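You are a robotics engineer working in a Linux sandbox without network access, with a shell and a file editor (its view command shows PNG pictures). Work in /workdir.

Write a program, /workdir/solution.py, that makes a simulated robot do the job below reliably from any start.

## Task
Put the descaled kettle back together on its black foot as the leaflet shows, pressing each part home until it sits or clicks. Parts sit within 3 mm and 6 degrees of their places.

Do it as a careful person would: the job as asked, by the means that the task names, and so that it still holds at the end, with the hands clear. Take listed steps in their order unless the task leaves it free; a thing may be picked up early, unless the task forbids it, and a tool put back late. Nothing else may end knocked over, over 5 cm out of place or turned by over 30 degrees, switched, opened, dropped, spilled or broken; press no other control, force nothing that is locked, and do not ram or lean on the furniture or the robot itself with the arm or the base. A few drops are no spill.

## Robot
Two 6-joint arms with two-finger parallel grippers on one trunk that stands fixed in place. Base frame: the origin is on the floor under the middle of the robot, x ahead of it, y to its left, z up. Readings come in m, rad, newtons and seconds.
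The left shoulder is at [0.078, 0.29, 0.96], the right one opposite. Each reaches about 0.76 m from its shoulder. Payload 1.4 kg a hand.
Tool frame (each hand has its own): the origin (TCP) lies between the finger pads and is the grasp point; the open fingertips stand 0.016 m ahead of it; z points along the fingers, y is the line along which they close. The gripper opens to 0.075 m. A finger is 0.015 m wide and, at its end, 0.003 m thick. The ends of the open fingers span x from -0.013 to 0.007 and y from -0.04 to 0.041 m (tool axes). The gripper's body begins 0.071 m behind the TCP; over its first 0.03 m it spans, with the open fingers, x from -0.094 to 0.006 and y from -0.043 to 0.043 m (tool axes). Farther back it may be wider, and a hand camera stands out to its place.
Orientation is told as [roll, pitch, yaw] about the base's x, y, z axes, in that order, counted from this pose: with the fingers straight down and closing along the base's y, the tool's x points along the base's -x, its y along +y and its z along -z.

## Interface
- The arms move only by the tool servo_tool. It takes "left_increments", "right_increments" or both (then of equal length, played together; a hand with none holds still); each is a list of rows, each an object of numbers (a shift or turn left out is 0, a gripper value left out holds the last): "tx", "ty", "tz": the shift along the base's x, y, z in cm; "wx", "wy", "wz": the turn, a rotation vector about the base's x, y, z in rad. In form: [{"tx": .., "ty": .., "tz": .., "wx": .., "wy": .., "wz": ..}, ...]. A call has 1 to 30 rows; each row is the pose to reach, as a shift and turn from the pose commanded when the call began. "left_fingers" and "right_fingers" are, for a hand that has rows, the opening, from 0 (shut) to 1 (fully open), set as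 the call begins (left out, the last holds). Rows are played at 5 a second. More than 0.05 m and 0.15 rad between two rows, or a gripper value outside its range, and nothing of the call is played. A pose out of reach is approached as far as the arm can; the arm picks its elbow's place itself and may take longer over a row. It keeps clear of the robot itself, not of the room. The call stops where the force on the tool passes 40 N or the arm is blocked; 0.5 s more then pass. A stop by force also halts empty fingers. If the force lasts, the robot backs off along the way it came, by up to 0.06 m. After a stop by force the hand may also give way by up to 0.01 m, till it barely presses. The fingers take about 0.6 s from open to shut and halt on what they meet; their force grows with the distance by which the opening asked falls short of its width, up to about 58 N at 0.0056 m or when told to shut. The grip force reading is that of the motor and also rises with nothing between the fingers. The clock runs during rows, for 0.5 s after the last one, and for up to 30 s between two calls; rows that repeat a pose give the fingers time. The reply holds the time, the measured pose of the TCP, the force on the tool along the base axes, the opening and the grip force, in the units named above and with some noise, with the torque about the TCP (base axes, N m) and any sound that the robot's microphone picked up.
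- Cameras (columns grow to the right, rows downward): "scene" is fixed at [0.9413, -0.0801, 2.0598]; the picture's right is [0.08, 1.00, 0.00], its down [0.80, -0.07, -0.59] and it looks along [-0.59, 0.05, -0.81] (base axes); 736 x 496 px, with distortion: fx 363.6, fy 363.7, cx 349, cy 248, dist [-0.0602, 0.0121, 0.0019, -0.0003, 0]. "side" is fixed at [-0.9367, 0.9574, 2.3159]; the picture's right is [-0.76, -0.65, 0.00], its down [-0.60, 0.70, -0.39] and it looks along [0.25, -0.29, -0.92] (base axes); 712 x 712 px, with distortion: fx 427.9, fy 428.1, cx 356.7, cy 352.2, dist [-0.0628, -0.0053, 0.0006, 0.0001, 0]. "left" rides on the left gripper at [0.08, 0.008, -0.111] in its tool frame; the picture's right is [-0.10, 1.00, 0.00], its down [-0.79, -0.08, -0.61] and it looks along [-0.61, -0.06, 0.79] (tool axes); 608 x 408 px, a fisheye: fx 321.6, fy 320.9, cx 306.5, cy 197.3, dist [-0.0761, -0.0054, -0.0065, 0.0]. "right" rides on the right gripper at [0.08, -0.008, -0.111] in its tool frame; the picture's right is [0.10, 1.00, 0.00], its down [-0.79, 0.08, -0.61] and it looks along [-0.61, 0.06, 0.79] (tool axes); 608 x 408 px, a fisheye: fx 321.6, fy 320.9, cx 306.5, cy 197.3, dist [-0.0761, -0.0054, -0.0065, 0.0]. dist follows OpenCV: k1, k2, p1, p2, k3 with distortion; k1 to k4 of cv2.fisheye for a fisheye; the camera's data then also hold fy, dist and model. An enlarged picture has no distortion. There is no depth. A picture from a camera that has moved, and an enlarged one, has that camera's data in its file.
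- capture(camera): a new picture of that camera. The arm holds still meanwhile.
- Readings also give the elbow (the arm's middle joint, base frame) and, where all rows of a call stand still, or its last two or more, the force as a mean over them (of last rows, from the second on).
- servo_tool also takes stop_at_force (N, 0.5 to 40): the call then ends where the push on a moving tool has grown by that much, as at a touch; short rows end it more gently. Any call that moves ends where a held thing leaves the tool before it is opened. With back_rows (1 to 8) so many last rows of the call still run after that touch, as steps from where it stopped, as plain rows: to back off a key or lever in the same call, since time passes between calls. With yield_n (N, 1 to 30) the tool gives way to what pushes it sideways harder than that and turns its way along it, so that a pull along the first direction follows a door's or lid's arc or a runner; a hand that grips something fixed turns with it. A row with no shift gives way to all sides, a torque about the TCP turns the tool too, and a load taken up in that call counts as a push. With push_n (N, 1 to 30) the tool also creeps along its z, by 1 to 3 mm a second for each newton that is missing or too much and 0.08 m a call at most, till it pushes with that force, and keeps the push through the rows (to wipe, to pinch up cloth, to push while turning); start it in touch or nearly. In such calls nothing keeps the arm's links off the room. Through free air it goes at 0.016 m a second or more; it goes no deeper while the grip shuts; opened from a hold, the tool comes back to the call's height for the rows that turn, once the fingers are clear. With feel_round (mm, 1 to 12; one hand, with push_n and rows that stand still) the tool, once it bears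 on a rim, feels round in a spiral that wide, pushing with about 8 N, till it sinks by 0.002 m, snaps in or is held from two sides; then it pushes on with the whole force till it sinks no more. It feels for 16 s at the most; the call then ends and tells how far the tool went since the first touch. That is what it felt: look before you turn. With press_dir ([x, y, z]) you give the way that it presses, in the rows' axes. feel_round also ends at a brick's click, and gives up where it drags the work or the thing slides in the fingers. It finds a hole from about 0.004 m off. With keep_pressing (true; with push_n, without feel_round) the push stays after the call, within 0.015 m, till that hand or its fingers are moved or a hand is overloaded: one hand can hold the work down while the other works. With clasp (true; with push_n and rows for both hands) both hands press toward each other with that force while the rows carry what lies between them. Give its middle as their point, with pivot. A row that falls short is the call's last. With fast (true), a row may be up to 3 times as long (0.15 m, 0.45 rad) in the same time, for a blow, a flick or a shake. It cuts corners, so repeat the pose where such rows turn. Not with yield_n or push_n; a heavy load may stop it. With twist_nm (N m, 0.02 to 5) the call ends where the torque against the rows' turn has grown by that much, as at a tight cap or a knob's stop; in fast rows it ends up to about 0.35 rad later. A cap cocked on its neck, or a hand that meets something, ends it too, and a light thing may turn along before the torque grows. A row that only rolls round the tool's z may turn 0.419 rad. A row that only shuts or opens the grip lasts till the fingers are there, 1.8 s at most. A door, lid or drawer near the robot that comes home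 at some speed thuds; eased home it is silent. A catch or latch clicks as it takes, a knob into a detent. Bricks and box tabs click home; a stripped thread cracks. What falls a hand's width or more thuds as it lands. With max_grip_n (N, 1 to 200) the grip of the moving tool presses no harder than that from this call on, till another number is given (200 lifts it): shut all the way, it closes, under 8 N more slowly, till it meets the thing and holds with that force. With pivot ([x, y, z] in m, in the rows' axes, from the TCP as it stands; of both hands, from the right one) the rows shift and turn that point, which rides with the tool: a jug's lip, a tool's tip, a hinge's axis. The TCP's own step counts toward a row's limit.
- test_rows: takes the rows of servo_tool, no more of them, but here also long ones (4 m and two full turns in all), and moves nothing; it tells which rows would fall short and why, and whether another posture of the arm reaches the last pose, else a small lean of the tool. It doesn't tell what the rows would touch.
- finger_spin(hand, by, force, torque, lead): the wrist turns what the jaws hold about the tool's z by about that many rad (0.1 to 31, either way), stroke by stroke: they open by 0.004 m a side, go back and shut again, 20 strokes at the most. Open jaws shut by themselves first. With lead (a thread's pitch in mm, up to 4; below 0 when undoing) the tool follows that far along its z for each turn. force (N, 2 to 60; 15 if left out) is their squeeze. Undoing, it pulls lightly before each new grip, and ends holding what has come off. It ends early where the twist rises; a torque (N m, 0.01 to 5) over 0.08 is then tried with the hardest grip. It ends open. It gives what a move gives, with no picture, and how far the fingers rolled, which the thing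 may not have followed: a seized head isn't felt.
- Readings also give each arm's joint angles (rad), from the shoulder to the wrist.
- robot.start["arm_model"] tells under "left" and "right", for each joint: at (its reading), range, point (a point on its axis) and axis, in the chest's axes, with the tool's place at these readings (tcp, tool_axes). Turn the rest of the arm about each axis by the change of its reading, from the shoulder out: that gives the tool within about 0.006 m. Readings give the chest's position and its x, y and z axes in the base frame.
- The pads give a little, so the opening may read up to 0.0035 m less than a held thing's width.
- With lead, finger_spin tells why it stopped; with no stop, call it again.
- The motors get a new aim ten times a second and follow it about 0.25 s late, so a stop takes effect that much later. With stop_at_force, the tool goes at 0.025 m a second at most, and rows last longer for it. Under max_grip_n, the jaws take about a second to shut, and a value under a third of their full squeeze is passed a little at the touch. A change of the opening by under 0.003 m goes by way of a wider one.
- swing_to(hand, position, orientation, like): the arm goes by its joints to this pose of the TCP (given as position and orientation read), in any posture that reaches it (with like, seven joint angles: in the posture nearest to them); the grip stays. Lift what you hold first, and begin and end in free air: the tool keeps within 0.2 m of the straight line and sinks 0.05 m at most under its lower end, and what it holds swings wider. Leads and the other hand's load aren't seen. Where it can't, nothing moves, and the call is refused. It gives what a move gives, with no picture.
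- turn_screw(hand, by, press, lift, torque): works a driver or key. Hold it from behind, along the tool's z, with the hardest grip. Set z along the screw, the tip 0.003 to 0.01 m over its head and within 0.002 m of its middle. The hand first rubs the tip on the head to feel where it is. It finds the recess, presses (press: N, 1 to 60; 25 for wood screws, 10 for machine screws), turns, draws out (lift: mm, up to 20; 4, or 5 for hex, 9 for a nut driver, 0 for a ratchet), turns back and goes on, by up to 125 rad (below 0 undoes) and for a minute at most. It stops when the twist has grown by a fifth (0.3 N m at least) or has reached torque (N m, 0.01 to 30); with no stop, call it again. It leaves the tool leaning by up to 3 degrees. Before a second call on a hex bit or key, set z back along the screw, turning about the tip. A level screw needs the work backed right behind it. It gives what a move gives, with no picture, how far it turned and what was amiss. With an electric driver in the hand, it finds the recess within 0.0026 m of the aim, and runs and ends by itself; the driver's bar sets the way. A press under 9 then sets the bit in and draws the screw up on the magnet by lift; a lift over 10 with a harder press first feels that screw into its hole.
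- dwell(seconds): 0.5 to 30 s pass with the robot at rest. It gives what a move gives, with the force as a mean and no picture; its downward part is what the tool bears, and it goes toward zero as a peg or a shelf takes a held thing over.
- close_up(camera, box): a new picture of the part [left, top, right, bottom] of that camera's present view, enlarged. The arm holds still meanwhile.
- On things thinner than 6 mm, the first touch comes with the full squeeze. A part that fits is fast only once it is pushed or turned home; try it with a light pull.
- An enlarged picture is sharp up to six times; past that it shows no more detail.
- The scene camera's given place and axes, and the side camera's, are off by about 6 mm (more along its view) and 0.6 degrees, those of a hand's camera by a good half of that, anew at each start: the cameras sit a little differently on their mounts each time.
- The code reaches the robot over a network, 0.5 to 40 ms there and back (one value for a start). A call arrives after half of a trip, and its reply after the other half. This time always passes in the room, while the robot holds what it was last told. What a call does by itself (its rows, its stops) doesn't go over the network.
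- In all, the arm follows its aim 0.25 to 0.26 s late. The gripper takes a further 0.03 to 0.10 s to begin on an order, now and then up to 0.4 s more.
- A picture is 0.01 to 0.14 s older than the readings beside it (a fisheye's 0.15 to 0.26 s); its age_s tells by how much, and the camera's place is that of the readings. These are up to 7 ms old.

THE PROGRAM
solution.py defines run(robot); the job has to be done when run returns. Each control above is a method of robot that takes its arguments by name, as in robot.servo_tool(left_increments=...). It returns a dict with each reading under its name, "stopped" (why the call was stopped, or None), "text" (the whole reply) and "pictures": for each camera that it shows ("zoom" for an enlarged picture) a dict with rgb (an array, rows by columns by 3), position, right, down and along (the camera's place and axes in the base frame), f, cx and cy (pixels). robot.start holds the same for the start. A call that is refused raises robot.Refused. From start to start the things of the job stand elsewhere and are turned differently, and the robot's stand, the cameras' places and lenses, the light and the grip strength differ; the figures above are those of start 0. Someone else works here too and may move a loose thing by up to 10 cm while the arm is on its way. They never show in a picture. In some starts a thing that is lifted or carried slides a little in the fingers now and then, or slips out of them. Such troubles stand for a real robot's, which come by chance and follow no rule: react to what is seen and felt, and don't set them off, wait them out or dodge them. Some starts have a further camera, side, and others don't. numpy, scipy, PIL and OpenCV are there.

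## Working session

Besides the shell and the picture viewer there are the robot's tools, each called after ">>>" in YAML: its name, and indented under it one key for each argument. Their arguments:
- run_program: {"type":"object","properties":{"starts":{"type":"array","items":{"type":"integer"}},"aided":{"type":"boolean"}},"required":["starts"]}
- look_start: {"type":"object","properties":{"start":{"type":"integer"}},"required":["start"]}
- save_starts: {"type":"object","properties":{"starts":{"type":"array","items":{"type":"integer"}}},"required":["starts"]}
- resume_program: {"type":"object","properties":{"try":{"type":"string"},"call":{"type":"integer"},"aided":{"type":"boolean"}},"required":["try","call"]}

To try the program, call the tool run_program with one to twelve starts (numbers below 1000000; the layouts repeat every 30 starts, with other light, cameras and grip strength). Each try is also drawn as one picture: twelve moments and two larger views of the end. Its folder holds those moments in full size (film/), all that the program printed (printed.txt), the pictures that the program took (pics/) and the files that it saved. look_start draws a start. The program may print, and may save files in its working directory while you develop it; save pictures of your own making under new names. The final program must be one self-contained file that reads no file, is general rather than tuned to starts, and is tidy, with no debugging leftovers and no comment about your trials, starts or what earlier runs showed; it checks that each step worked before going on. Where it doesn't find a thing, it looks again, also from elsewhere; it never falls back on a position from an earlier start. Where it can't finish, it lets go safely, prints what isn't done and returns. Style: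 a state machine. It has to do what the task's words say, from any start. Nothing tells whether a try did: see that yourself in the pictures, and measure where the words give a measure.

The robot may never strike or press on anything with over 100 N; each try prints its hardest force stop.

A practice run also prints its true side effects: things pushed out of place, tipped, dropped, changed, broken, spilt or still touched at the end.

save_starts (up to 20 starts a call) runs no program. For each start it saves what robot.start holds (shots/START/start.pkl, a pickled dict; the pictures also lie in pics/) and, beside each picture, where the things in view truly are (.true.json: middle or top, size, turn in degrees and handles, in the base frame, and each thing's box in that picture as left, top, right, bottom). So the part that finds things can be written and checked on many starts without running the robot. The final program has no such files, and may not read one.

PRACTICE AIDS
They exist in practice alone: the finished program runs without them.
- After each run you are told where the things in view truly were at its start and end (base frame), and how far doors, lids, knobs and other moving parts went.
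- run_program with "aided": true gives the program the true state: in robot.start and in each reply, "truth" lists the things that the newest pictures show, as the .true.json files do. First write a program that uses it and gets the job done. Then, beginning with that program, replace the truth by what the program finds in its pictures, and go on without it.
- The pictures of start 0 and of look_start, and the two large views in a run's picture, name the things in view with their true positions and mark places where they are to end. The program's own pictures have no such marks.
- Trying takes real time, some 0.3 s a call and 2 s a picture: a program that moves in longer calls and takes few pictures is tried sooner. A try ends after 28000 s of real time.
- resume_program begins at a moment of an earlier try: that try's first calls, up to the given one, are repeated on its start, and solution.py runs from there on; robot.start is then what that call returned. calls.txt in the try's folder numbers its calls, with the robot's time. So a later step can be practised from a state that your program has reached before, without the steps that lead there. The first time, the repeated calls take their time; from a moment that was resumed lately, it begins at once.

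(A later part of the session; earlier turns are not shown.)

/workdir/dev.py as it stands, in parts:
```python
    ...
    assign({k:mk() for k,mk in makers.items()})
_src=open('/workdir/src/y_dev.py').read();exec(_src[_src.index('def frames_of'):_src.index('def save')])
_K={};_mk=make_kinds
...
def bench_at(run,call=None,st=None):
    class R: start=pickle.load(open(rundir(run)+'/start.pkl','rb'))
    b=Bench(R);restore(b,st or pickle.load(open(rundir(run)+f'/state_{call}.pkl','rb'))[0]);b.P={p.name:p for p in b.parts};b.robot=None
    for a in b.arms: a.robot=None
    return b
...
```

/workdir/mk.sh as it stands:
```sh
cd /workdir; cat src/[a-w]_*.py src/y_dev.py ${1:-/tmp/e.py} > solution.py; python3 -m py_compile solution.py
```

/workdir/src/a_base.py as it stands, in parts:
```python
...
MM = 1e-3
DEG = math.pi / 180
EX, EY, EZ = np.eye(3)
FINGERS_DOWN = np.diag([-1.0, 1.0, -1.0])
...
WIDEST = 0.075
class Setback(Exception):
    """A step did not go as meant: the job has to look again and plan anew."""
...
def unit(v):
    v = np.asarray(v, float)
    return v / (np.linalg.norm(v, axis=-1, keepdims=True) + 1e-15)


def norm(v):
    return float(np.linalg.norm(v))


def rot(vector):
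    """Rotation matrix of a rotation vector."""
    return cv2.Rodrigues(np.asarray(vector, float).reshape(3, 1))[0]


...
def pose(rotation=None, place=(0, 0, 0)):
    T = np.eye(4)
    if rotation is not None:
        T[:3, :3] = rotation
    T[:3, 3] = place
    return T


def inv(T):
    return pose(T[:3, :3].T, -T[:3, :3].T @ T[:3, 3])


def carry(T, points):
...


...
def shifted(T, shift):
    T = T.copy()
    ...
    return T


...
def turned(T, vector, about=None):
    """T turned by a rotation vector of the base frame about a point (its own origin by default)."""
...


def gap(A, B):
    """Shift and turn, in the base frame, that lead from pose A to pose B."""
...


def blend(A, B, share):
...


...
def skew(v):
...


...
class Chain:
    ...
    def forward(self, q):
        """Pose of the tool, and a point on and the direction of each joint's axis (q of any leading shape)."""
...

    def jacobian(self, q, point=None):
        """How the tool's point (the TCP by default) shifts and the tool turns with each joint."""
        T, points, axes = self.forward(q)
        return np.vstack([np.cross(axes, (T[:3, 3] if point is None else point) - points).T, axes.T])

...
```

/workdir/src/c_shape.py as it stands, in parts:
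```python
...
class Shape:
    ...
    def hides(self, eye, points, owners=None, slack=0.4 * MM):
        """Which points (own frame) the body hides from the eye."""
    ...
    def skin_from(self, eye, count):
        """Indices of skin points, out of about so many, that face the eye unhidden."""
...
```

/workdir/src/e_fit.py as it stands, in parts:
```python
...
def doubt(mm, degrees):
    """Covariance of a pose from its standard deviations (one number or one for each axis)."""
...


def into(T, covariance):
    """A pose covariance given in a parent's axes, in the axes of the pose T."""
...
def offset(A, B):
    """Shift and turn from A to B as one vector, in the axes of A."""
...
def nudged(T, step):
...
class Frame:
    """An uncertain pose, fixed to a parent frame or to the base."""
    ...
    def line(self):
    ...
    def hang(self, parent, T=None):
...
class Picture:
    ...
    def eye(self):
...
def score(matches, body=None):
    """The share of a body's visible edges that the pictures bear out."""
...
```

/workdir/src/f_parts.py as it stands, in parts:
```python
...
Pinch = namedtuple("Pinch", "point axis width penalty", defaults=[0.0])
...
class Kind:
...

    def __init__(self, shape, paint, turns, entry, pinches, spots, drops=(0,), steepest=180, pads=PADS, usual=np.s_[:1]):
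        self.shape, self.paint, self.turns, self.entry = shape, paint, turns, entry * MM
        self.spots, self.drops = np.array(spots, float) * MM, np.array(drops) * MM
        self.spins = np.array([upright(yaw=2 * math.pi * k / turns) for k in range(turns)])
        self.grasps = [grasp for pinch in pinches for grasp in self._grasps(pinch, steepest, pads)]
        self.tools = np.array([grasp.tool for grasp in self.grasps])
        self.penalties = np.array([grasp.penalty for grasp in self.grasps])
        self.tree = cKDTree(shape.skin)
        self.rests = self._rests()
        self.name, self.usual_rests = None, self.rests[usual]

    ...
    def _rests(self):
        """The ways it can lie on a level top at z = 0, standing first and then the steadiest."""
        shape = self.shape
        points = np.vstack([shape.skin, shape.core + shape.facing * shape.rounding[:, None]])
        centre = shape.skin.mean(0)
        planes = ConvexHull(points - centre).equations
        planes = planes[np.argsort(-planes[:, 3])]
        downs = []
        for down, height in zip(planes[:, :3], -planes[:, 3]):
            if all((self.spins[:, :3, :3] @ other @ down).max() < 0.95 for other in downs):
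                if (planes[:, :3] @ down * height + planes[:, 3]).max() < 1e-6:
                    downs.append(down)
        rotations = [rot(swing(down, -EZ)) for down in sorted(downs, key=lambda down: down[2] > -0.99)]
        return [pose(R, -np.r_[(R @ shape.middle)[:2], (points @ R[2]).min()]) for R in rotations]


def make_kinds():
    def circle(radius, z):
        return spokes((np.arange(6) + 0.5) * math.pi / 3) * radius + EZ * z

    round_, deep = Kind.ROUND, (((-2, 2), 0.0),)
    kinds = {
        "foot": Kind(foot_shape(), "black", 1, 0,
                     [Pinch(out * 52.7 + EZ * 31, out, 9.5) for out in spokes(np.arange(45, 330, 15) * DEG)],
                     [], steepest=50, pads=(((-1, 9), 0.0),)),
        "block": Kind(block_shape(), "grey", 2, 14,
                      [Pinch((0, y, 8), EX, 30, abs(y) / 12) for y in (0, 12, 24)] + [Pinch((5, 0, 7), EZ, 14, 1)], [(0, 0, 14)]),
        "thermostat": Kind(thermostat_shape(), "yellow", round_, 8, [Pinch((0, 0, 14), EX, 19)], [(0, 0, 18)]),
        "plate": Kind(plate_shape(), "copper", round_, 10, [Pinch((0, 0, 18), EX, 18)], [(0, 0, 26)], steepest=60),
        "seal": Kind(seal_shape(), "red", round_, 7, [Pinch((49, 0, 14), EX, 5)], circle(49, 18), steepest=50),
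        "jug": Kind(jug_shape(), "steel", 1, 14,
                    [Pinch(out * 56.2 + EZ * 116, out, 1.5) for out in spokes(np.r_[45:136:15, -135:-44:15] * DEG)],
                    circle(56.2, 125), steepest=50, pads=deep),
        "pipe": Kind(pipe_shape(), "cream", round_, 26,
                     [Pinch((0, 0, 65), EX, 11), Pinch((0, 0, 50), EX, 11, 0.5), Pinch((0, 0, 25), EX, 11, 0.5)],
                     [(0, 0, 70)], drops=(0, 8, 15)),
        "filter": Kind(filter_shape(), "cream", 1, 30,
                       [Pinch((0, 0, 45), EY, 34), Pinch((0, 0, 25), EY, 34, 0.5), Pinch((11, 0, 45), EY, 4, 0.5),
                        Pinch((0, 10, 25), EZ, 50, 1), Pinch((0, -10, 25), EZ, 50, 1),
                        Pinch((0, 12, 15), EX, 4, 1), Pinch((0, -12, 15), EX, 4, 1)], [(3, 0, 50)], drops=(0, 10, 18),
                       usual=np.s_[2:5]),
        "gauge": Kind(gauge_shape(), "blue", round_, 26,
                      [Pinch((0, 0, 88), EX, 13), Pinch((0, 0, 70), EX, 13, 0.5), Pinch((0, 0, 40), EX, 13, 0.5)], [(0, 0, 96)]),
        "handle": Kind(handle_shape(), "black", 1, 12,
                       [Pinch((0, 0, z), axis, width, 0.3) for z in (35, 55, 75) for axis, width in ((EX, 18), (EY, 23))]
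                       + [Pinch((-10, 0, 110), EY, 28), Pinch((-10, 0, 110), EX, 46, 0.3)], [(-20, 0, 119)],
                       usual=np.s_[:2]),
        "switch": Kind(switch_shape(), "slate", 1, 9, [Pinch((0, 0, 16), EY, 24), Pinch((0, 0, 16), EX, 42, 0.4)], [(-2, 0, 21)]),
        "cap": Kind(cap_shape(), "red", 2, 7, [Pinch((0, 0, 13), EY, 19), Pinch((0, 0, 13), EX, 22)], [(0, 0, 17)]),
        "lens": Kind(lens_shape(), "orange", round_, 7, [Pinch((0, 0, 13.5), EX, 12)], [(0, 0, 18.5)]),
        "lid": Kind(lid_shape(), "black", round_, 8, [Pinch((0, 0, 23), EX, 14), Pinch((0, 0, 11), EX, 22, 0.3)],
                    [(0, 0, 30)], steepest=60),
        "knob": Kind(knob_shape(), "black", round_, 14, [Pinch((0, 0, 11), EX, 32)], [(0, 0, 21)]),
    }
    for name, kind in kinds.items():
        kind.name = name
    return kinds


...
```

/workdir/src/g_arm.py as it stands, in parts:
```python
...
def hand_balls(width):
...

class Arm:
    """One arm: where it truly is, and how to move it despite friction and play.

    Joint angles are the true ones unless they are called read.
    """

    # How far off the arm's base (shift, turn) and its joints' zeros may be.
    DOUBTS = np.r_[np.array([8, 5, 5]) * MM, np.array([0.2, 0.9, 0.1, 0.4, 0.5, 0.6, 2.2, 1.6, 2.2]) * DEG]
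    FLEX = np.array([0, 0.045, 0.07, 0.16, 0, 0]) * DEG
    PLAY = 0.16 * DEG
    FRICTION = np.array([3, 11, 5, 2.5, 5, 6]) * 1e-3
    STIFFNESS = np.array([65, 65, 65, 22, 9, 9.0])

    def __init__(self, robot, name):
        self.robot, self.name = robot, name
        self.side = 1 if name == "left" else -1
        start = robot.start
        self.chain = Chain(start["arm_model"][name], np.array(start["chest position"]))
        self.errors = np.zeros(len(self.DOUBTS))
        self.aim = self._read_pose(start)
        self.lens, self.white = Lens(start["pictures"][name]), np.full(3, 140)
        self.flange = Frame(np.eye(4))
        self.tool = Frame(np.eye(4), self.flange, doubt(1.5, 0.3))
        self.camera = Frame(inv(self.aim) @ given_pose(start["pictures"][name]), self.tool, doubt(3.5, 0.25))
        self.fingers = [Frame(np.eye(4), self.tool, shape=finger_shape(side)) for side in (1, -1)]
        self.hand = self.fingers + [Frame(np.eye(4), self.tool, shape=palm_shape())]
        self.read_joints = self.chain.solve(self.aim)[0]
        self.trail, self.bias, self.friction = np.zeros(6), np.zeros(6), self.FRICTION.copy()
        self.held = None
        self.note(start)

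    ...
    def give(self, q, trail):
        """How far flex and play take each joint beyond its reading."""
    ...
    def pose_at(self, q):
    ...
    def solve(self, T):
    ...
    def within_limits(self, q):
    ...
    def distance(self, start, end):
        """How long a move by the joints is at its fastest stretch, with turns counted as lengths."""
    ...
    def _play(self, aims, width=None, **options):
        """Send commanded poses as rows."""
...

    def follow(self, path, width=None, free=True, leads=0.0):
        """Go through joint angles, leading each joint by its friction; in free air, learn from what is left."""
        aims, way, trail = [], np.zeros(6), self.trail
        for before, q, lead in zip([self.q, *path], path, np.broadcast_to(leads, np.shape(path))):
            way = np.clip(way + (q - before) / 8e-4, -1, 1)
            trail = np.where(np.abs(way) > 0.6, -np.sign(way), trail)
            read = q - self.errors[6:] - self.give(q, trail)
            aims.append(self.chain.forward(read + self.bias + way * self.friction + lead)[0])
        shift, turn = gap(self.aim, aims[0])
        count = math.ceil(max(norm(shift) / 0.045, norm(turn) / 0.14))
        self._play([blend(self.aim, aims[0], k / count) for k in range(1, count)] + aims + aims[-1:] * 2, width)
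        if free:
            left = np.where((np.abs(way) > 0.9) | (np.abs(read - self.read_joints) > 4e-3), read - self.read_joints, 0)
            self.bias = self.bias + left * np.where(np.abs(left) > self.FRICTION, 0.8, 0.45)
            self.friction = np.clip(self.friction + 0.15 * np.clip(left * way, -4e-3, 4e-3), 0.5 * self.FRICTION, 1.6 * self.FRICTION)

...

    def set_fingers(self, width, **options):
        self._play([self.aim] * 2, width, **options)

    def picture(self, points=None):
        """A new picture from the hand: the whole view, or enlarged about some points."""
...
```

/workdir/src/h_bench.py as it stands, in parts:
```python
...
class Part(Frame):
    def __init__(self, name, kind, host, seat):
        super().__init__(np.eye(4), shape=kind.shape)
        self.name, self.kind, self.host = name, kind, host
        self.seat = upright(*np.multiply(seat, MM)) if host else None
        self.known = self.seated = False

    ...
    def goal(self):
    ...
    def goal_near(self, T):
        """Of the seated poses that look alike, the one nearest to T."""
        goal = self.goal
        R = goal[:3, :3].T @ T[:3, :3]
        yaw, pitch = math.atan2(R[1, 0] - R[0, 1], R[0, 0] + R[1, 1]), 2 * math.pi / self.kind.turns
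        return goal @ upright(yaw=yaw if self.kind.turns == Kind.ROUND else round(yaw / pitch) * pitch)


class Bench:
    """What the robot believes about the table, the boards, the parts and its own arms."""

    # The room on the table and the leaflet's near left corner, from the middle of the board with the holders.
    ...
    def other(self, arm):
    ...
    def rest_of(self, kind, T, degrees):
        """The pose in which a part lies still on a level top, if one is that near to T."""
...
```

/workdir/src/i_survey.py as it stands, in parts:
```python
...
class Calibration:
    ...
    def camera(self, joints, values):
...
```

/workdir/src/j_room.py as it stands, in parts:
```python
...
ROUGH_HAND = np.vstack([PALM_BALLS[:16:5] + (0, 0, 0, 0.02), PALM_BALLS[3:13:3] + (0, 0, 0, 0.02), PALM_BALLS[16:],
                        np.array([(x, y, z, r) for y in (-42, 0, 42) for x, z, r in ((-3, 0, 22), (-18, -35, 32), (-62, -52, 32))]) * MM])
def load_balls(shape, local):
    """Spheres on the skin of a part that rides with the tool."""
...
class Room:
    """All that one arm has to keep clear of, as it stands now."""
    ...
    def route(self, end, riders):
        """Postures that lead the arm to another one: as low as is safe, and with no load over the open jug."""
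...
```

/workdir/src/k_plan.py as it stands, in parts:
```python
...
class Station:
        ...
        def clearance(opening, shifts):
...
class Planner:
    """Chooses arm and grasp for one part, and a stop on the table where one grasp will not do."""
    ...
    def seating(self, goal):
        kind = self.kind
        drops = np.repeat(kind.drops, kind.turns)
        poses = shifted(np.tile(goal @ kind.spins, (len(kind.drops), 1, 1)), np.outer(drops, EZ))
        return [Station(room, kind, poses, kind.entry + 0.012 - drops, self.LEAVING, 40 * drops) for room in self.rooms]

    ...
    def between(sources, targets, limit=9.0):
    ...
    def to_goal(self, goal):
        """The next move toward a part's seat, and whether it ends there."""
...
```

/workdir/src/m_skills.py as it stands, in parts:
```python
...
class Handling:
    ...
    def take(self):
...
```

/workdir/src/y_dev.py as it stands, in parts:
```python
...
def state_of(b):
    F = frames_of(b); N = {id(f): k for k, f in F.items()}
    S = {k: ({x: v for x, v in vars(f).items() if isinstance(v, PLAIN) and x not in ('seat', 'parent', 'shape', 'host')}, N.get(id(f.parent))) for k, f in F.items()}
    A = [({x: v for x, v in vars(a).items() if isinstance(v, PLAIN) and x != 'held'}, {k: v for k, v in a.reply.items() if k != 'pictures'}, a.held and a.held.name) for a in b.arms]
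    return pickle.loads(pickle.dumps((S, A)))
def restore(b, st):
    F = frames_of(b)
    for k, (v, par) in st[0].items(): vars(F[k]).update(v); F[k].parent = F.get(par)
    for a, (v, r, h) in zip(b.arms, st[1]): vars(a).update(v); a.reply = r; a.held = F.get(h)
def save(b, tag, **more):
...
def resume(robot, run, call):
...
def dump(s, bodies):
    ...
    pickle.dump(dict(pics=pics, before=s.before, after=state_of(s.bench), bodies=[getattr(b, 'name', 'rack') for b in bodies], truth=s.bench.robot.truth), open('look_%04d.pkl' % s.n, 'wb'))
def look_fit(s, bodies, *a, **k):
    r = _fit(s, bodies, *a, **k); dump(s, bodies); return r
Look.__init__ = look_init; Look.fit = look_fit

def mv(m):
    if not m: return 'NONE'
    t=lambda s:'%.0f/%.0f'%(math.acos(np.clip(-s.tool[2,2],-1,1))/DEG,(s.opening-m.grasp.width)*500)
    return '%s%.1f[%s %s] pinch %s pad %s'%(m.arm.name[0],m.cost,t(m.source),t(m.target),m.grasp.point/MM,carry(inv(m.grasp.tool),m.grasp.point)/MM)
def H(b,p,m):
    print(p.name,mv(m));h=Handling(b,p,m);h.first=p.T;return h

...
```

```bash
cd /workdir && python3 - <<'E'
import re
s=open('src/g_arm.py').read()
s=s.replace('''    FRICTION = np.array([3, 11, 5, 2.5, 5, 6]) * 1e-3
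    STIFFNESS = np.array([65, 65, 65, 22, 9, 9.0])
''','''    STIFFNESS = np.array([65, 65, 65, 22, 9, 9.0])
    # Sets of joints with which a small correction can be made, and how unsteady each joint is (m).
    TEAMS = np.array(list(itertools.product((False, True), repeat=6)))[1:]
    UNSTEADY = np.array([0.4, 0.7, 0.6, 0.35, 0.3, 0.15]) * MM
''')
s=s.replace('''class Arm:
    """One arm: where''','''def eased(length, pace):
    """Shares of a way for each row, at no more than a pace: a soft start and a softer end."""
    count = math.ceil(1.75 * length / pace) + 3
    left = 1 - np.arange(1, count + 1) / count
    return 1 - left ** 3 * (4 - 3 * left)


class Lag:
    """How far each joint stays behind its aim: a steady part, and friction against its last move."""

    FRICTION = np.array([4, 14, 6, 3, 5, 6]) * 1e-3

    def __init__(self):
        self.values = np.column_stack([np.zeros(6), self.FRICTION])
        self.covariance = np.zeros((6, 2, 2))
        self.forget(4)

    def forget(self, amount):
        self.covariance += amount * np.array([np.diag([0.003, 0.07 * friction]) ** 2 for friction in self.FRICTION])

    def expect(self, way):
        return self.values[:, 0] + way * self.values[:, 1]

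    def learn(self, way, lag):
        for joint in np.flatnonzero(way):
            row, P = np.array([1, way[joint]]), self.covariance[joint]
            surprise = lag[joint] - row @ self.values[joint]
            P[0, 0] += max(0, abs(surprise) - 0.008) ** 2
            gain = P @ row / (row @ P @ row + 0.003 ** 2)
            self.values[joint] += gain * surprise
            P -= np.outer(gain, row @ P)


class Arm:
    """One arm: where''')
s=s.replace("self.trail, self.bias, self.friction = np.zeros(6), np.zeros(6), self.FRICTION.copy()","self.trail, self.lag = np.zeros(6), Lag()")
a=s.index("    def follow(self");b=s.index("    def set_fingers")
s=s[:a]+'''    def lead(self, q, force, point):
        """How far beyond their places the joints must aim to bring a force to bear at a point of the tool."""
        T, points, axes = self.chain.forward(q)
        return np.cross(axes, carry(T, point) - points) @ force / self.STIFFNESS

    def follow(self, path, width=None, leads=None):
        """Go through joint angles, aiming ahead by their lag. Further leads mean that the hand is in touch."""
        aims, way, trail, first = [], np.zeros(6), self.trail, self.read_joints
        for before, q, lead in zip([self.q, *path], path, np.broadcast_to(0.0 if leads is None else leads, np.shape(path))):
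            way = np.clip(way + (q - before) / 8e-4, -1, 1)
            trail = np.where(np.abs(way) > 0.6, -np.sign(way), trail)
            read = q - self.errors[6:] - self.give(q - self.errors[6:], trail) + self.lag.expect(way)
            if self.held:
                lead = lead + self.lead(q, EZ * self.held.kind.weight, carry(self.held.local, self.held.kind.centre))
            aims.append(self.chain.forward(read + lead)[0])
        shift, turn = gap(self.aim, aims[0])
        count = math.ceil(max(norm(shift) / 0.045, norm(turn) / 0.14))
        self._play([blend(self.aim, aims[0], k / count) for k in range(1, count)] + aims + aims[-1:], width)
        moved = self.read_joints - first
        self.lag.forget(0.02 + min(norm(moved), 1))
        if leads is None:
            self.lag.learn(np.where(np.abs(way) > 0.9, way, np.sign(moved) * (np.abs(moved) > 2e-3)), read - self.read_joints)

    def line_to(self, T, pace):
        """Joint angles that take the tool along a straight line."""
        start, end = self.flange.T, T @ inv(self.tool.local)
        shift, turn = gap(start, end)
        path, margins = self.solve(np.array([blend(start, end, share) for share in eased(max(norm(shift), 0.2 * norm(turn)), pace)]))
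        if margins[-1] < -0.15:
            raise Setback(f"the {self.name} arm cannot reach that far")
        return self.within_limits(path)

    def glide(self, T, pace=0.01, width=None):
        self.follow(self.line_to(T, pace), width)

    def bear(self, T, force, point, pace=3 * MM):
        """Go to a pose in touch with something, pushing down at a point of the tool as the way ends."""
        path = self.line_to(T, pace)
        self.follow(path, leads=np.outer(np.linspace(0, 1, len(path)), self.lead(path[-1], -EZ * force, point)))

    def settle(self, T, slack, point=(0, 0, 0)):
        """Correct, with as few joints as will do, until a point of the tool is within a slack of where a
        pose would have it: sideways and in height (mm), and in tilt and heading (degrees)."""
        slack = np.take(slack, [0, 0, 1, 2, 2, 3]) * np.repeat([MM, DEG], 3)
        for attempt in range(8):
            miss = np.r_[carry(T, point) - carry(self.tool.T, point), gap(self.tool.T, T)[1]] / slack
            if max(norm(miss[:2]), *np.abs(miss[2:])) < 1 + 0.06 * attempt:
                break
            if norm((miss * slack)[:3]) > 5 * MM or norm((miss * slack)[3:]) > 3 * DEG:
                self.glide(T, 6 * MM)
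                continue
            J = self.chain.jacobian(self.q, point) / slack[:, None]
            steps = [np.linalg.lstsq(np.vstack([J * team, 60 * np.eye(6)]), np.r_[miss, np.zeros(6)])[0] for team in self.TEAMS]
            costs = [norm(miss - J @ step) ** 2 + norm(self.UNSTEADY[team] / 1.5 / slack[0]) ** 2 for step, team in zip(steps, self.TEAMS)]
            self.follow(self.q + np.outer(eased(MM, 1), steps[np.argmin(costs)]))

    def sweep(self, corners, width=None):
        """Move by the joints through some postures, easing in and out of each."""
        pace = 0.036 if self.held else 0.044
        self.follow(np.vstack([start + np.outer(eased(self.distance(start, end), pace), end - start)
                               for start, end in zip([self.q, *corners], corners)]), width)

'''+s[b:]
open('src/g_arm.py','w').write(s)
s=open('src/a_base.py').read()
s=s.replace('''    def jacobian(self, q, point=None):
        """How the tool's point (the TCP by default) shifts and the tool turns with each joint."""
        T, points, axes = self.forward(q)
        return np.vstack([np.cross(axes, (T[:3, 3] if point is None else point) - points).T, axes.T])''','''    def jacobian(self, q, point):
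        """How a point of the tool shifts and the tool turns with each joint."""
        T, points, axes = self.forward(q)
        return np.vstack([np.cross(axes, carry(T, point) - points).T, axes.T])''')
open('src/a_base.py','w').write(s)
E
ls runs/*/pics | head -30; python3 - <<'E'
import glob
print(glob.glob('/workdir/pics/*')[:50])
E
```

```text
runs/002_start0/pics:
000_left.json
000_left.png
000_right.json
000_right.png
000_scene.json
000_scene.png
000_side.json
000_side.png
001_zoom.json
001_zoom.png
002_zoom.json
002_zoom.png
003_zoom.json
003_zoom.png
004_zoom.json
004_zoom.png
005_zoom.json
005_zoom.png

runs/003_start3/pics:
000_left.json
000_left.png
000_right.json
000_right.png
000_scene.json
000_scene.png
000_side.json
000_side.png
001_zoom.json
[]
```

```bash
cd /workdir && cat > src/l_eyes.py <<'E'


# ------------------------------------------------------------- close looks

CUBE = np.vstack([np.eye(3), -np.eye(3)])


def around(body, margin):
    """Points that frame a body with a margin."""
    skin = body.shape.skin[body.shape.skin_rank < 80 / len(body.shape.skin)]
    return (carry(body.T, skin)[:, None] + CUBE * margin).reshape(-1, 3)


class Look:
    """Enlarged pictures from one or both hands, and the poses that they put right."""

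    NEAR = (3.5, 2.2, 1.4, 0.9, 0.6)
    WIDE = (11, 8, 5.5) + NEAR
    SEEN = 0.28

    def __init__(self, bench, arms, points):
        self.bench, self.tools = bench, [arm.tool for arm in arms]
        self.pictures = [arm.picture(points) for arm in arms]

    def verdict(self, body):
        return verdict(self.pictures, body, self.bench.screens)

    def fit(self, bodies, free, guesses=()):
        """Fit some frames and the hands' own slop, as they stand and then by each guess at what has changed.

        A guess is a frame with another pose and covariance; it has to do clearly better to be believed.
        The frames keep what has been learnt of them.
        """
        frames, screens = free + self.tools, self.bench.screens
        before, best = [(frame.local, frame.covariance) for frame in frames], (-1.0, None, None)
        for guess, reaches in [(None, self.NEAR), (None, self.WIDE)] + [(guess, self.WIDE[1:]) for guess in guesses]:
            for frame, state in zip(frames, before):
                frame.local, frame.covariance = guess[1:] if guess and guess[0] is frame else state
            priors = [frame.local for frame in free] + [np.eye(4)] * len(self.tools)
            matches, covariance = fit(self.pictures, bodies, screens, frames, reaches, priors)
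            worth = (score(matches) + score(matches, bodies[0])) / 2 - 0.04 * (reaches != self.NEAR)
            best = max(best, (worth, [frame.local for frame in frames], covariance), key=lambda result: result[0])
        for i, frame in enumerate(frames):
            frame.local = best[1][i]
            frame.covariance = best[2][6 * i:6 * i + 6, 6 * i:6 * i + 6] if frame in free else before[i][1]


def share_seen(body, eye, screens):
    points = carry(body.T, body.shape.skin[body.shape.skin_from(carry(inv(body.T), eye), 150)])
    hidden = [screen.shape.hides(carry(inv(screen.T), eye), carry(inv(screen.T), points)) for screen in screens
              if screen is not body and norm(screen.middle - body.middle) < 0.25]
    return 1 - np.any(hidden, axis=0).mean() if len(points) else 0.0


def vantages(bench, worker, tools, part, T):
    """Postures in which the other hand sees a part at a pose from another side than the working hand, best first.

    The working hand will be at the first of some tool poses then, and needs room for the others.
    """
    helper, there = bench.other(worker), Frame(T, shape=part.shape)
    screens = [Frame(tools[0] @ piece.local, shape=piece.shape) for piece in worker.hand] + [there]
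    screens += [body for body in bench.lying if body is not part]
    focus = (there.middle + T[:3, 3]) / 2
    sight = unit(focus - (tools[0] @ worker.camera.local)[:3, 3])
    settings = list(itertools.product((0.22, 0.27, 0.32, 0.38), np.array([0, -45, 45, -90, 90]) * DEG))
    choices = []
    for azimuth, (elevation, liking) in itertools.product(np.arange(0, 360, 20) * DEG, ((12, 0.7), (27, 1), (42, 1), (57, 0.9))):
        way = rot(EZ * azimuth) @ rot(EY * elevation * DEG) @ EX
        level = rot(EZ * azimuth) @ rot(EY * (elevation - 66) * DEG) @ FINGERS_DOWN
        poses = [pose(rot(way * roll) @ level, focus - way * distance) @ pose(None, -helper.camera.local[:3, 3]) for distance, roll in settings]
        joints, margins = helper.solve(np.array(poses))
        if margins.max() > 0.1:
            worth = liking * norm(np.cross(way, sight)) * np.prod([0.1 + share_seen(body, focus - 0.27 * way, screens) for body in (there, part.host)])
            choices += [(worth * (1 - 0.1 * abs(roll)) / math.sqrt(distance), q)
                        for (distance, roll), q, margin in zip(settings, joints, margins) if margin > 0.1]
    room = Room(bench, helper, bench.known, worker.solve(np.array(tools))[0])
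    for _, q in sorted(choices, key=lambda choice: -choice[0]):
        if room.clearance(q, ROUGH_HAND, 0.03) > 0.02:
            yield q
E
cat > src/m_skills.py <<'E'


# ------------------------------------------------------------------ skills

class Lost(Setback):
    """A part is not where it was believed to be."""

    def __init__(self, part):
        super().__init__(f"the {part.name} is not where it was thought to be")
        self.part = part


def route_to(bench, arm, q, width=None):
    riders = [hand_balls(arm.width if width is None else width)]
    riders += [load_balls(body.shape, inv(arm.tool.T) @ body.T) for body in bench.known if arm.tool in body.line()]
    return Room(bench, arm).route(q, np.vstack(riders))


def travel(bench, arm, q, width=None):
    """Take an arm, with what it holds, to a posture by a free way."""
    corners = route_to(bench, arm, q, width)
    if corners is None:
        raise Setback(f"there is no free way for the {arm.name} arm")
    arm.sweep(corners, width)


def reach(bench, arm, T, width=None):
    travel(bench, arm, arm.within_limits(arm.solve(T)[0]), width)


def park(bench, arm):
    if norm(arm.q - arm.parked) > 0.15:
        travel(bench, arm, arm.parked)


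def slide_doubt(part, mm, degrees):
    """Covariance of a held part for a slide along the pads and a turn about the pinch."""
    back = inv(part.local)
    A = np.kron(np.eye(2), back[:3, :3])
    A[:3, 3:] = skew(carry(back, (0, 0, 0.007))) @ back[:3, :3]
    return A @ doubt(np.array([1, 0.3, 1]) * mm, np.array([0.5, 1, 0.5]) * degrees) @ A.T


def slides(part, far):
    """Guesses at how a part may have slid in the fingers."""
    turns = (0, -14, 14, -30, 30) if far else (0,)
    return [(part, turned(part.local, EY * turn * DEG, (0, 0, 0.007)), slide_doubt(part, 4, 8)) for turn in turns]


class Watch:
    """Both hands' view of a part and of the kettle while the part is put in."""

    def __init__(self, bench, arm, part):
        self.bench, self.arm, self.part = bench, arm, part
        self.arms, self.verdict = [arm], 0.6

    def call_helper(self, tools, T):
        helper = self.bench.other(self.arm)
        for q in itertools.islice(vantages(self.bench, self.arm, tools, self.part, T), 4):
            corners = route_to(self.bench, helper, q, WIDEST)
            if corners:
                helper.sweep(corners, WIDEST)
                self.arms = [self.arm, helper]
                return

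    def see(self, unrest=0.3):
        """Measure the part against its seat; the unrest is how far (mm) things may well have moved since last seen."""
        bench, part, foot, hosts = self.bench, self.part, self.bench.foot, self.part.host.line()
        seat = Frame(part.goal, shape=part.shape)
        look = Look(bench, self.arms, np.vstack([around(part, 0.01), around(seat, 0.01), around(part.host, 0.006)]))
        foot.covariance = foot.covariance + doubt((unrest, unrest, 0.02), (0.01, 0.01, unrest))
        for far in (False, True):
            if self.arm.held:
                part.covariance, guesses = part.covariance + slide_doubt(part, 0.3, 0.6), slides(part, far)
            else:
                part.covariance, guesses = part.covariance + doubt(unrest, unrest), [(part, part.local, doubt(5, 8))]
            look.fit([part] + hosts, [part] + hosts, guesses + [(foot, foot.local, doubt((8, 8, 0.3), (0.1, 0.1, 8)))] * far)
            if look.verdict(part) > 0.75 * self.verdict and look.verdict(part.host) > 0.4:
                break
        self.verdict = look.verdict(part)
        if max(look.verdict(host) for host in hosts) < Look.SEEN:
            raise Lost(foot)
        return look


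class Handling:
    """One part's move by one arm: take it up, then set it down or fit it."""

    GRIP = 35

    def __init__(self, bench, part, move):
        self.bench, self.part, self.move, self.arm = bench, part, move, move.arm
        self.hold = inv(part.T) @ move.source.tool
        self.watch = Watch(bench, move.arm, part)

    def _tool_for(self, T, height=0.0):
        return shifted(T @ inv(self.part.local), EZ * height)

    def _see_lying(self, mm):
        part = self.part
        look = Look(self.bench, [self.arm], around(part, 0.014))
        part.covariance = into(part.T, doubt((mm, mm, 0.7), (1.5, 1.5, 1.5 * mm)))
        look.fit([part], [part], [(part, part.local, into(part.T, doubt((8, 8, 1), (3, 3, 15))))])
        if look.verdict(part) < Look.SEEN:
            raise Lost(part)

    def _see_held(self):
        part = self.part
        look = Look(self.bench, [self.arm], around(part, 0.014))
        for far in (False, True):
            look.fit([part], [part], slides(part, far))
            if look.verdict(part) > 0.45:
                break
        if look.verdict(part) < Look.SEEN:
            raise Lost(part)

    def take(self):
        arm, part, stop = self.arm, self.part, self.move.source
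        park(self.bench, self.bench.other(arm))
        reach(self.bench, arm, shifted(stop.tool, stop.way_off), stop.opening)
        self._see_lying(2.5)
        shift, turn = gap(stop.tool, part.T @ self.hold)
        if norm(shift) > 7 * MM or norm(turn) > 12 * DEG:
            raise Setback(f"the {part.name} lies otherwise than was thought")
        arm.settle(shifted(part.T @ self.hold, 0.7 * stop.way_off), (1.2, 3, 1.5, 1.5))
        arm.glide(part.T @ self.hold, 6 * MM)
        self._see_lying(1)
        arm.settle(part.T @ self.hold, (0.9, 0.9, 1.5, 1.5))
        arm.set_fingers(0.0, max_grip_n=self.GRIP)
        arm.set_fingers(None)
        if abs(arm.width + MM - self.move.grasp.width) > 3 * MM:
            arm.set_fingers(stop.opening)
            raise Lost(part)
        part.local = nudged(np.eye(4), offset(arm.tool.T, part.T @ self.hold) * (1, 0, 1, 0, 1, 0)) @ inv(self.hold)
        part.parent, part.covariance, arm.held = arm.tool, slide_doubt(part, 1, 2.5), part
        arm.lag.forget(1)
        arm.glide(shifted(arm.tool.T, EZ * stop.rise), 8 * MM)
        self._see_held()

    def _let_go(self):
        arm, stop = self.arm, self.move.target
        arm.held = None
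        arm.set_fingers(stop.opening)
        arm.glide(shifted(arm.tool.T, stop.way_off), 8 * MM)

    def set_down(self):
        arm, part, stop = self.arm, self.part, self.move.target
        target = stop.tool @ inv(self.hold)
        reach(self.bench, arm, self._tool_for(target, stop.rise))
        self._see_held()
        arm.settle(self._tool_for(target, 6 * MM), (2, 2, 1, 3))
        arm.bear(self._tool_for(target, -MM), 1, carry(part.local, part.kind.centre))
        part.hang(None, self.bench.rest_of(part.kind, part.T, 20))
        self._let_go()
        self._see_lying(2.5)

    def _over_seat(self, height):
        return self._tool_for(self.part.goal_near(self.move.target.tool @ self.part.local), height)

    def bring(self):
        arm, part, stop, kind = self.arm, self.part, self.move.target, self.part.kind
        reach(self.bench, arm, self._over_seat(kind.approach))
        tools = [self._over_seat(kind.approach - 0.01), arm.tool.T, stop.tool, shifted(stop.tool, stop.way_off)]
        self.watch.call_helper(tools, tools[0] @ part.local)
        self.watch.see(1.5)

    def line_up(self):
        arm, part = self.arm, self.part
        for _ in range(4):
            arm.settle(self._over_seat(part.kind.entry + 3.5 * MM), (0.4, 1.3, 0.6, 0.4), part.local[:3, 3])
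            self.watch.see()
            shift, turn = part.miss()
            if norm(shift[:2]) < 0.6 * MM and norm(turn) < 1.2 * DEG:
                break

    def lower(self, height, force):
        self.arm.bear(self._over_seat(height), force, self.part.local[:3, 3])
        self.watch.see(0.6)
E
python3 - <<'E'
s=open('/workdir/src/h_bench.py').read()
s=s.replace('''round(yaw / pitch) * pitch)
''','''round(yaw / pitch) * pitch)

    def miss(self):
        """Shift and turn from the part's seat to where it is."""
        return gap(self.goal_near(self.T), self.T)
''')
s=s.replace("super().__init__(np.eye(4), shape=kind.shape)","super().__init__(np.eye(4), None, doubt((2, 2, 0.3), (0.1, 0.1, 1.5)), kind.shape)")
open('/workdir/src/h_bench.py','w').write(s)
s=open('/workdir/src/f_parts.py').read()
s=s.replace("drops=(0,), steepest=180, pads=PADS, usual=np.s_[:1]):\n","drops=(0,), steepest=180, pads=PADS, usual=np.s_[:1],\n                 weight=0.2, approach=0):\n")
s=s.replace("        self.spots, self.drops =","        self.weight, self.centre, self.approach = weight, shape.skin.mean(0), max(approach, entry + 12) * MM\n        self.spots, self.drops =")
s=s.replace("        centre = shape.skin.mean(0)\n        planes = ConvexHull(points - centre)","        planes = ConvexHull(points - self.centre)")
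s=s.replace("pads=(((-1, 9), 0.0),))","pads=(((-1, 9), 0.0),), weight=1.2)")
s=s.replace("[(0, 0, 26)], steepest=60)","[(0, 0, 26)], steepest=60, weight=1.2)")
s=s.replace("steepest=50, pads=deep)","steepest=50, pads=deep, weight=2)")
s=s.replace("drops=(0, 8, 15))","drops=(0, 8, 15), approach=91)")
s=s.replace("usual=np.s_[2:5])","usual=np.s_[2:5], approach=67)")
s=s.replace("usual=np.s_[:2])","usual=np.s_[:2], weight=0.6)")
s=s.replace("[(0, 0, 30)], steepest=60)","[(0, 0, 30)], steepest=60, weight=0.6)")
open('/workdir/src/f_parts.py','w').write(s)
s=open('/workdir/src/k_plan.py').read()
s=s.replace("kind.entry + 0.012 - drops","kind.approach - drops")
open('/workdir/src/k_plan.py','w').write(s)
s=open('/workdir/src/y_dev.py').read()
a=s.index("def look_fit");b=s.index("Look.__init__ = look_init")
s=s[:a]+'''def look_fit(s, bodies, *a, **k):
    p = bodies[0]; T0 = p.local
    r = _fit(s, bodies, *a, **k); dump(s, bodies); sh, tu = gap(T0, p.local)
    text = '  look %d %s %s' % (s.n, ' '.join('%.2f' % s.verdict(b) for b in bodies), 'held' if p.parent is not None and p.parent.shape is None else 'free')
    text += ' d %s %s' % (f1(sh / MM), f1(tu / DEG))
    if len(bodies) > 1 and getattr(p, 'host', None): text += ' MISS %s %s' % (f1(p.miss()[0] / MM), f1(p.miss()[1] / DEG))
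    print(text, 'slop', ' '.join(f1(t.local[:3, 3] / MM) for t in s.tools), 'F', [x for x in s.bench.arms if x.name == s.names[0]][0].force[2], flush=True)
    return r
def f1(v): return '[' + ' '.join('%.1f' % x for x in v) + ']'
'''+s[b:]
a=s.index("def H(");
s=s[:a]+'''_hinit = Handling.__init__
def hinit(h, b, p, m):
    print(p.name, mv(m), 'drop %.0f' % ((m.target.part[2, 3] - p.goal[2, 3]) / MM if p.host else 0), 'call', b.robot.n, flush=True); _hinit(h, b, p, m)
Handling.__init__ = hinit
VERBOSE = [0]
_follow = Arm.follow
def follow(a, path, *x, **k):
    q0 = a.q; _follow(a, path, *x, **k); T = a.pose_at(path[-1])
    if VERBOSE[0]: print('    move', a.name[0], ''.join(str(j + 1) for j in range(6) if abs(path[-1][j] - q0[j]) > 1e-5).ljust(6), f1(gap(T, a.flange.T)[0] / MM), '%.1f' % (norm(gap(T, a.flange.T)[1]) / DEG), 'Fz', a.force[2], *(a.lag.values.T * 1e3).round(0).astype(int))
Arm.follow = follow
_sf = Arm.set_fingers
def sf(a, w, **k):
    _sf(a, w, **k)
    if w is None: print('  grip %.1f force %.0f' % (a.width / MM, a.reply[a.name + '_grasp_force']))
Arm.set_fingers = sf
'''
s=s.replace("a.held and a.held.name) for a in b.arms]","a.held and a.held.name) for a in b.arms]\n    for x, a in zip(A, b.arms): x[0]['_lag'] = vars(a.lag)")
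s=s.replace("a.reply = r; a.held = F.get(h)","a.reply = r; a.held = F.get(h); vars(a.lag).update(v.get('_lag', {}))")
open('/workdir/src/y_dev.py','w').write(s)
E
cat > /tmp/e.py <<'E'

def fitit(b,p,steps=((0,3),(0,10),(0,20),(0,0))):
    h=Handling(b,p,Planner(b,p).to_goal(p.goal)[0]);h.take();h.bring();h.line_up()
    for z,f in steps: print(z,f,end='');h.lower(z*MM,f)
    p.hang(p.host);h._let_go();h.watch.see(1);p.seated=True
    park(b,b.other(h.arm));save(b,p.name)
def run(robot):
    b,_=resume(robot,'012_start0',198);P={p.name:p for p in b.parts};VERBOSE[0]=1
    fitit(b,P['second thermostat']);VERBOSE[0]=0
    fitit(b,P['heating plate'])
    fitit(b,P['seal ring'],((0,1),(0,3),(0,8),(0,0)))
    fitit(b,P['jug'],((0,1),(0,3),(0,8),(0,0)))
E
sh mk.sh
```

```text
(no output)
```

>>> resume_program:
  try: "012_start0"
  call: 198

```text
start 0: the program crashed; ended at 347 s after 19 calls; force stops 0; side effects: jugkettle cutout1 is still touched; picture: runs/015_start0/film.png
truly, at the start (base frame, m): kettle foot middle [0.555, -0.026, 0.765], turned 176.0 degrees; control block middle [0.483, -0.515, 0.747], turned -151.0 degrees; heating plate middle [0.398, -0.021, 0.753], turned -92.0 degrees; seal ring middle [0.426, 0.431, 0.756], turned -108.0 degrees; limescale filter middle [0.4, -0.543, 0.744], turned 139.0 degrees; steam pipe middle [0.538, -0.215, 0.783], turned -90.0 degrees; water gauge middle [0.518, -0.275, 0.796], turned -90.0 degrees; thermostat middle [0.342, -0.428, 0.749], turned 129.0 degrees; thermostat middle [0.532, -0.415, 0.757], turned 121.0 degrees; steel jug middle [0.467, 0.225, 0.81], turned 32.0 degrees; kettle handle middle [0.357, -0.234, 0.761], turned -138.0 degrees; switch block middle [0.472,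 -0.249, 0.758], turned -153.0 degrees; pilot lens middle [0.586, -0.173, 0.749], turned 149.0 degrees; rocker cap middle [0.568, -0.458, 0.748], turned -52.0 degrees; dished lid middle [0.613, -0.326, 0.763], turned -177.0 degrees; lid knob middle [0.524, -0.129, 0.75], turned -39.0 degrees
truly, at the end (base frame, m): kettle foot middle [0.393, -0.005, 0.765], turned 76.0 degrees; control block middle [0.388, -0.026, 0.759], turned -104.0 degrees; heating plate middle [0.556, 0.348, 0.761], turned -80.0 degrees; seal ring middle [0.426, 0.431, 0.756], turned -108.0 degrees; limescale filter middle [0.4, -0.543, 0.744], turned 139.0 degrees; steam pipe middle [0.538, -0.215, 0.783], turned -90.0 degrees; water gauge middle [0.518, -0.275, 0.796], turned -90.0 degrees; thermostat middle [0.375, -0.023, 0.767], turned 59.0 degrees; thermostat middle [0.393, -0.029, 0.79], turned 98.0 degrees; steel jug middle [0.467, 0.225, 0.81], turned 32.0 degrees; kettle handle middle [0.357, -0.234, 0.761], turned -138.0 degrees; switch block middle [0.472, -0.249, 0.758], turned -153.0 degrees; pilot lens middle [0.586, -0.173, 0.749], turned 149.0 degrees; rocker cap middle [0.568, -0.458, 0.748], turned -52.0 degrees; dished lid middle [0.613, -0.326, 0.763], turned -177.0 degrees; lid knob middle [0.524, -0.129, 0.75], turned -39.0 degrees
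second thermostat r0.5[6/7 10/4] pinch [ 0.  0. 14.] pad [-1.  0.  7.] drop -11 call 198
   [199] 
    move r 123456 [-0.2 -0.8 1.1] 0.2 Fz 1.3 [ 0  3 -2  0 -3  1] [ 4 14  6  3  5  6]
  look 201 0.77 free d [-1.4 -0.8 -0.2] [-2.0 -1.8 -0.0] slop [-0.1 0.6 -1.1] F 1.3
    move r 123456 [-0.2 1.7 -2.4] 0.9 Fz 0.1 [  0 -12  20 -18   0   0] [ 4 16  6  3  5  6]
    move r 256    [-0.2 0.6 -1.7] 0.4 Fz -0.8 [ 0 -9 -3  2  1 -1] [ 4 15  6  3  5  6]
    move r 123456 [1.0 -1.4 5.6] 0.3 Fz 1.6 [ 1 -5  0 -3  1  0] [ 4 18  6  3  5  6]
  look 205 0.75 free d [-0.4 -0.2 -0.1] [-0.3 -0.3 0.0] slop [-0.3 0.9 -0.2] F 1.6
    move r 123456 [0.6 -1.2 2.3] 0.4 Fz -0.4 [ 1 -4  1 -5  0 -1] [ 4 17  6  3  5  6]
    move r 25     [0.2 -0.2 -0.5] 0.2 Fz 2.1 [ 1 -3 -4 -2 -1 -1] [ 4 18  6  3  5  6]
  grip 17.6 force 34
    move r 234    [1.9 -0.5 0.5] 0.2 Fz -2.3 [ 1 -5  1 -2 -1 -1] [ 4 18  5  3  5  6]
  look 211 0.65 held d [0.2 0.1 -0.3] [0.1 -0.2 -0.0] slop [0.0 0.0 -0.0] F -2.3
    move r 123456 [0.1 1.6 3.1] 0.4 Fz -0.9 [ 0 -3  4 -6  1  0] [ 4 18  6  3  5  6]
    move l 123456 [-1.8 1.2 -2.4] 0.8 Fz -1.6 [-1 -3 -3 -4 -5 -2] [ 4 14  6  3  5  6]
  look 217 0.82 0.77 0.67 held d [-0.1 0.0 0.1] [-0.0 -0.1 0.0] MISS [-9.2 0.8 23.1] [-0.4 1.9 -0.0] slop [-0.0 -0.1 0.1] [0.4 -0.3 0.4] F -0.9
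Traceback (most recent call last):
  File "solution.py", line 2377, in run
    fitit(b,P['second thermostat']);VERBOSE[0]=0
    ~~~~~^^^^^^^^^^^^^^^^^^^^^^^^^^
  File "solution.py", line 2371, in fitit
    h=Handling(b,p,Planner(b,p).to_goal(p.goal)[0]);h.take();h.bring();h.line_up()
                                                                       ~~~~~~~~~^^
  File "solution.py", line 2276, in line_up
    arm.settle(self._over_seat(part.kind.entry + 3.5 * MM), (0.4, 1.3, 0.6, 0.4), part.local[:3, 3])
    ~~~~~~~~~~^^^^^^^^^^^^^^^^^^^^^^^^^^^^^^^^^^^^^^^^^^^^^^^^^^^^^^^^^^^^^^^^^^^^^^^^^^^^^^^^^^^^^^
  File "solution.py", line 1260, in settle
    self.glide(T, 6 * MM)
    ~~~~~~~~~~^^^^^^^^^^^
  File "solution.py", line 1244, in glide
    self.follow(self.line_to(T, pace), width)
                ~~~~~~~~~~~~^^^^^^^^^
  File "solution.py", line 1240, in line_to
    raise Setback(f"the {self.name} arm cannot reach that far")
<run_path>.Setback: the right arm cannot reach that far
```

```bash
cd /workdir && python3 - <<'E'
s=open('src/g_arm.py').read()
s=s.replace('''    def learn(self, way, lag):
        for joint in np.flatnonzero(way):
            row, P = np.array([1, way[joint]]), self.covariance[joint]
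            surprise = lag[joint] - row @ self.values[joint]
            P[0, 0] += max(0, abs(surprise) - 0.008) ** 2
            gain = P @ row / (row @ P @ row + 0.003 ** 2)
''','''    def learn(self, way, lag, noise):
        for joint in np.flatnonzero(way):
            row, P = np.array([1, way[joint]]), self.covariance[joint]
            surprise = lag[joint] - row @ self.values[joint]
            P[0, 0] += max(0, abs(surprise) - 3.5 * noise[joint]) ** 2
            gain = P @ row / (row @ P @ row + noise[joint] ** 2)
''')
s=s.replace('''            self.lag.learn(np.where(np.abs(way) > 0.9, way, np.sign(moved) * (np.abs(moved) > 2e-3)), read - self.read_joints)''',
'''            noise = np.hypot(0.002, 0.9 * MM * np.linalg.norm(np.linalg.pinv(self.chain.jacobian(self.q, np.zeros(3)))[:, :3], axis=1))
            self.lag.learn(np.where(np.abs(way) > 0.9, way, np.sign(moved) * (np.abs(moved) > 2 * noise)), read - self.read_joints, noise)''')
open('src/g_arm.py','w').write(s)
E
cat > /tmp/p.py <<'E'
exec(open('/workdir/dev.py').read())
b=bench_at('012',198);p=b.P['second thermostat'];pl=Planner(b,p);S=pl.seating(p.goal)
print(mv(pl.between(pl.sources,S)))
for s in S+pl.sources: print(np.isfinite(s.costs).sum(),len(s.stops),sum(v is not None for v in s.stops.values()),s.costs.min())
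s=S[1];g=[i for i,g in enumerate(p.kind.grasps) if g.tool[2,2]<-.999]
for c in g:
    out=[]
    for r in range(24):
        T=s.poses[r]@p.kind.tools[c];q,m=s.room.arm.solve(T)
        out.append('%.1f'%(s.room.clearance(q,hand_balls(.019+.0044))/MM) if m>.07 else '-')
    print(carry(inv(p.kind.tools[c]),p.kind.grasps[c].point)/MM,' '.join(out))
print(p.goal[:3,3],b.P['first thermostat'].T[:3,3])
E
python3 /tmp/p.py
```

```text
NONE
489 0 0 0.172213881349556
227 343 0 0.08074210114020514
0 0 0 inf
238 311 108 0.16015122134155454
[ 0.  0. 11.] 1.0 0.9 0.9 0.9 0.9 0.9 0.9 0.9 -0.7 -1.1 0.6 0.9 - - - - - - - - 0.9 0.9 0.9 0.9
[-1.  0.  7.] -0.7 -0.9 -0.9 -0.9 -0.7 -0.9 -0.8 -0.8 -1.6 -2.2 -1.5 -0.9 - - - - - - - - -0.7 -0.9 -0.9 -0.9
[-2.  0.  2.] -0.7 -1.4 -1.3 -0.9 -1.6 -1.6 -1.1 -1.4 -2.3 -2.0 -1.8 -1.5 - - - - - - - - -1.3 -0.9 -1.4 -1.4
[-6.  0.  7.] -0.7 -0.9 -0.9 -1.0 -0.9 -0.9 -0.8 -0.9 -1.3 -1.4 -0.9 -1.0 - - - - - - - - -0.8 -0.9 -0.9 -0.9
[ 0.4  -0.03  0.76] [ 0.38 -0.03  0.76]
```

```bash
cd /workdir && python3 - <<'E'
s=open('src/f_parts.py').read()
s=s.replace("Pinch((0, 0, 14), EX, 19)","Pinch((0, 0, 15.5), EX, 19)").replace("Pinch((0, 0, 13), EY, 19), Pinch((0, 0, 13), EX, 22)","Pinch((0, 0, 14.3), EY, 19), Pinch((0, 0, 14.3), EX, 22)").replace("Pinch((0, 0, 13.5), EX, 12)","Pinch((0, 0, 14.3), EX, 12)").replace("Pinch((0, 0, 16), EY, 24), Pinch((0, 0, 16), EX, 42, 0.4)","Pinch((0, 0, 16.5), EY, 24), Pinch((0, 0, 16.5), EX, 42, 0.4)")
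open('src/f_parts.py','w').write(s)
s=open('/tmp/e.py').read()
s=s.replace("h=Handling(b,p,Planner(b,p).to_goal(p.goal)[0]);h.take()","m,final=Planner(b,p).to_goal(p.goal)\n    while not final:\n        h=Handling(b,p,m);h.take();h.set_down();m,final=Planner(b,p).to_goal(p.goal)\n    h=Handling(b,p,m);h.take()")
open('/tmp/e.py','w').write(s)
E
python3 /tmp/p.py | head -1; sh mk.sh
```

```text
r1.4[4/7 0/4]
```

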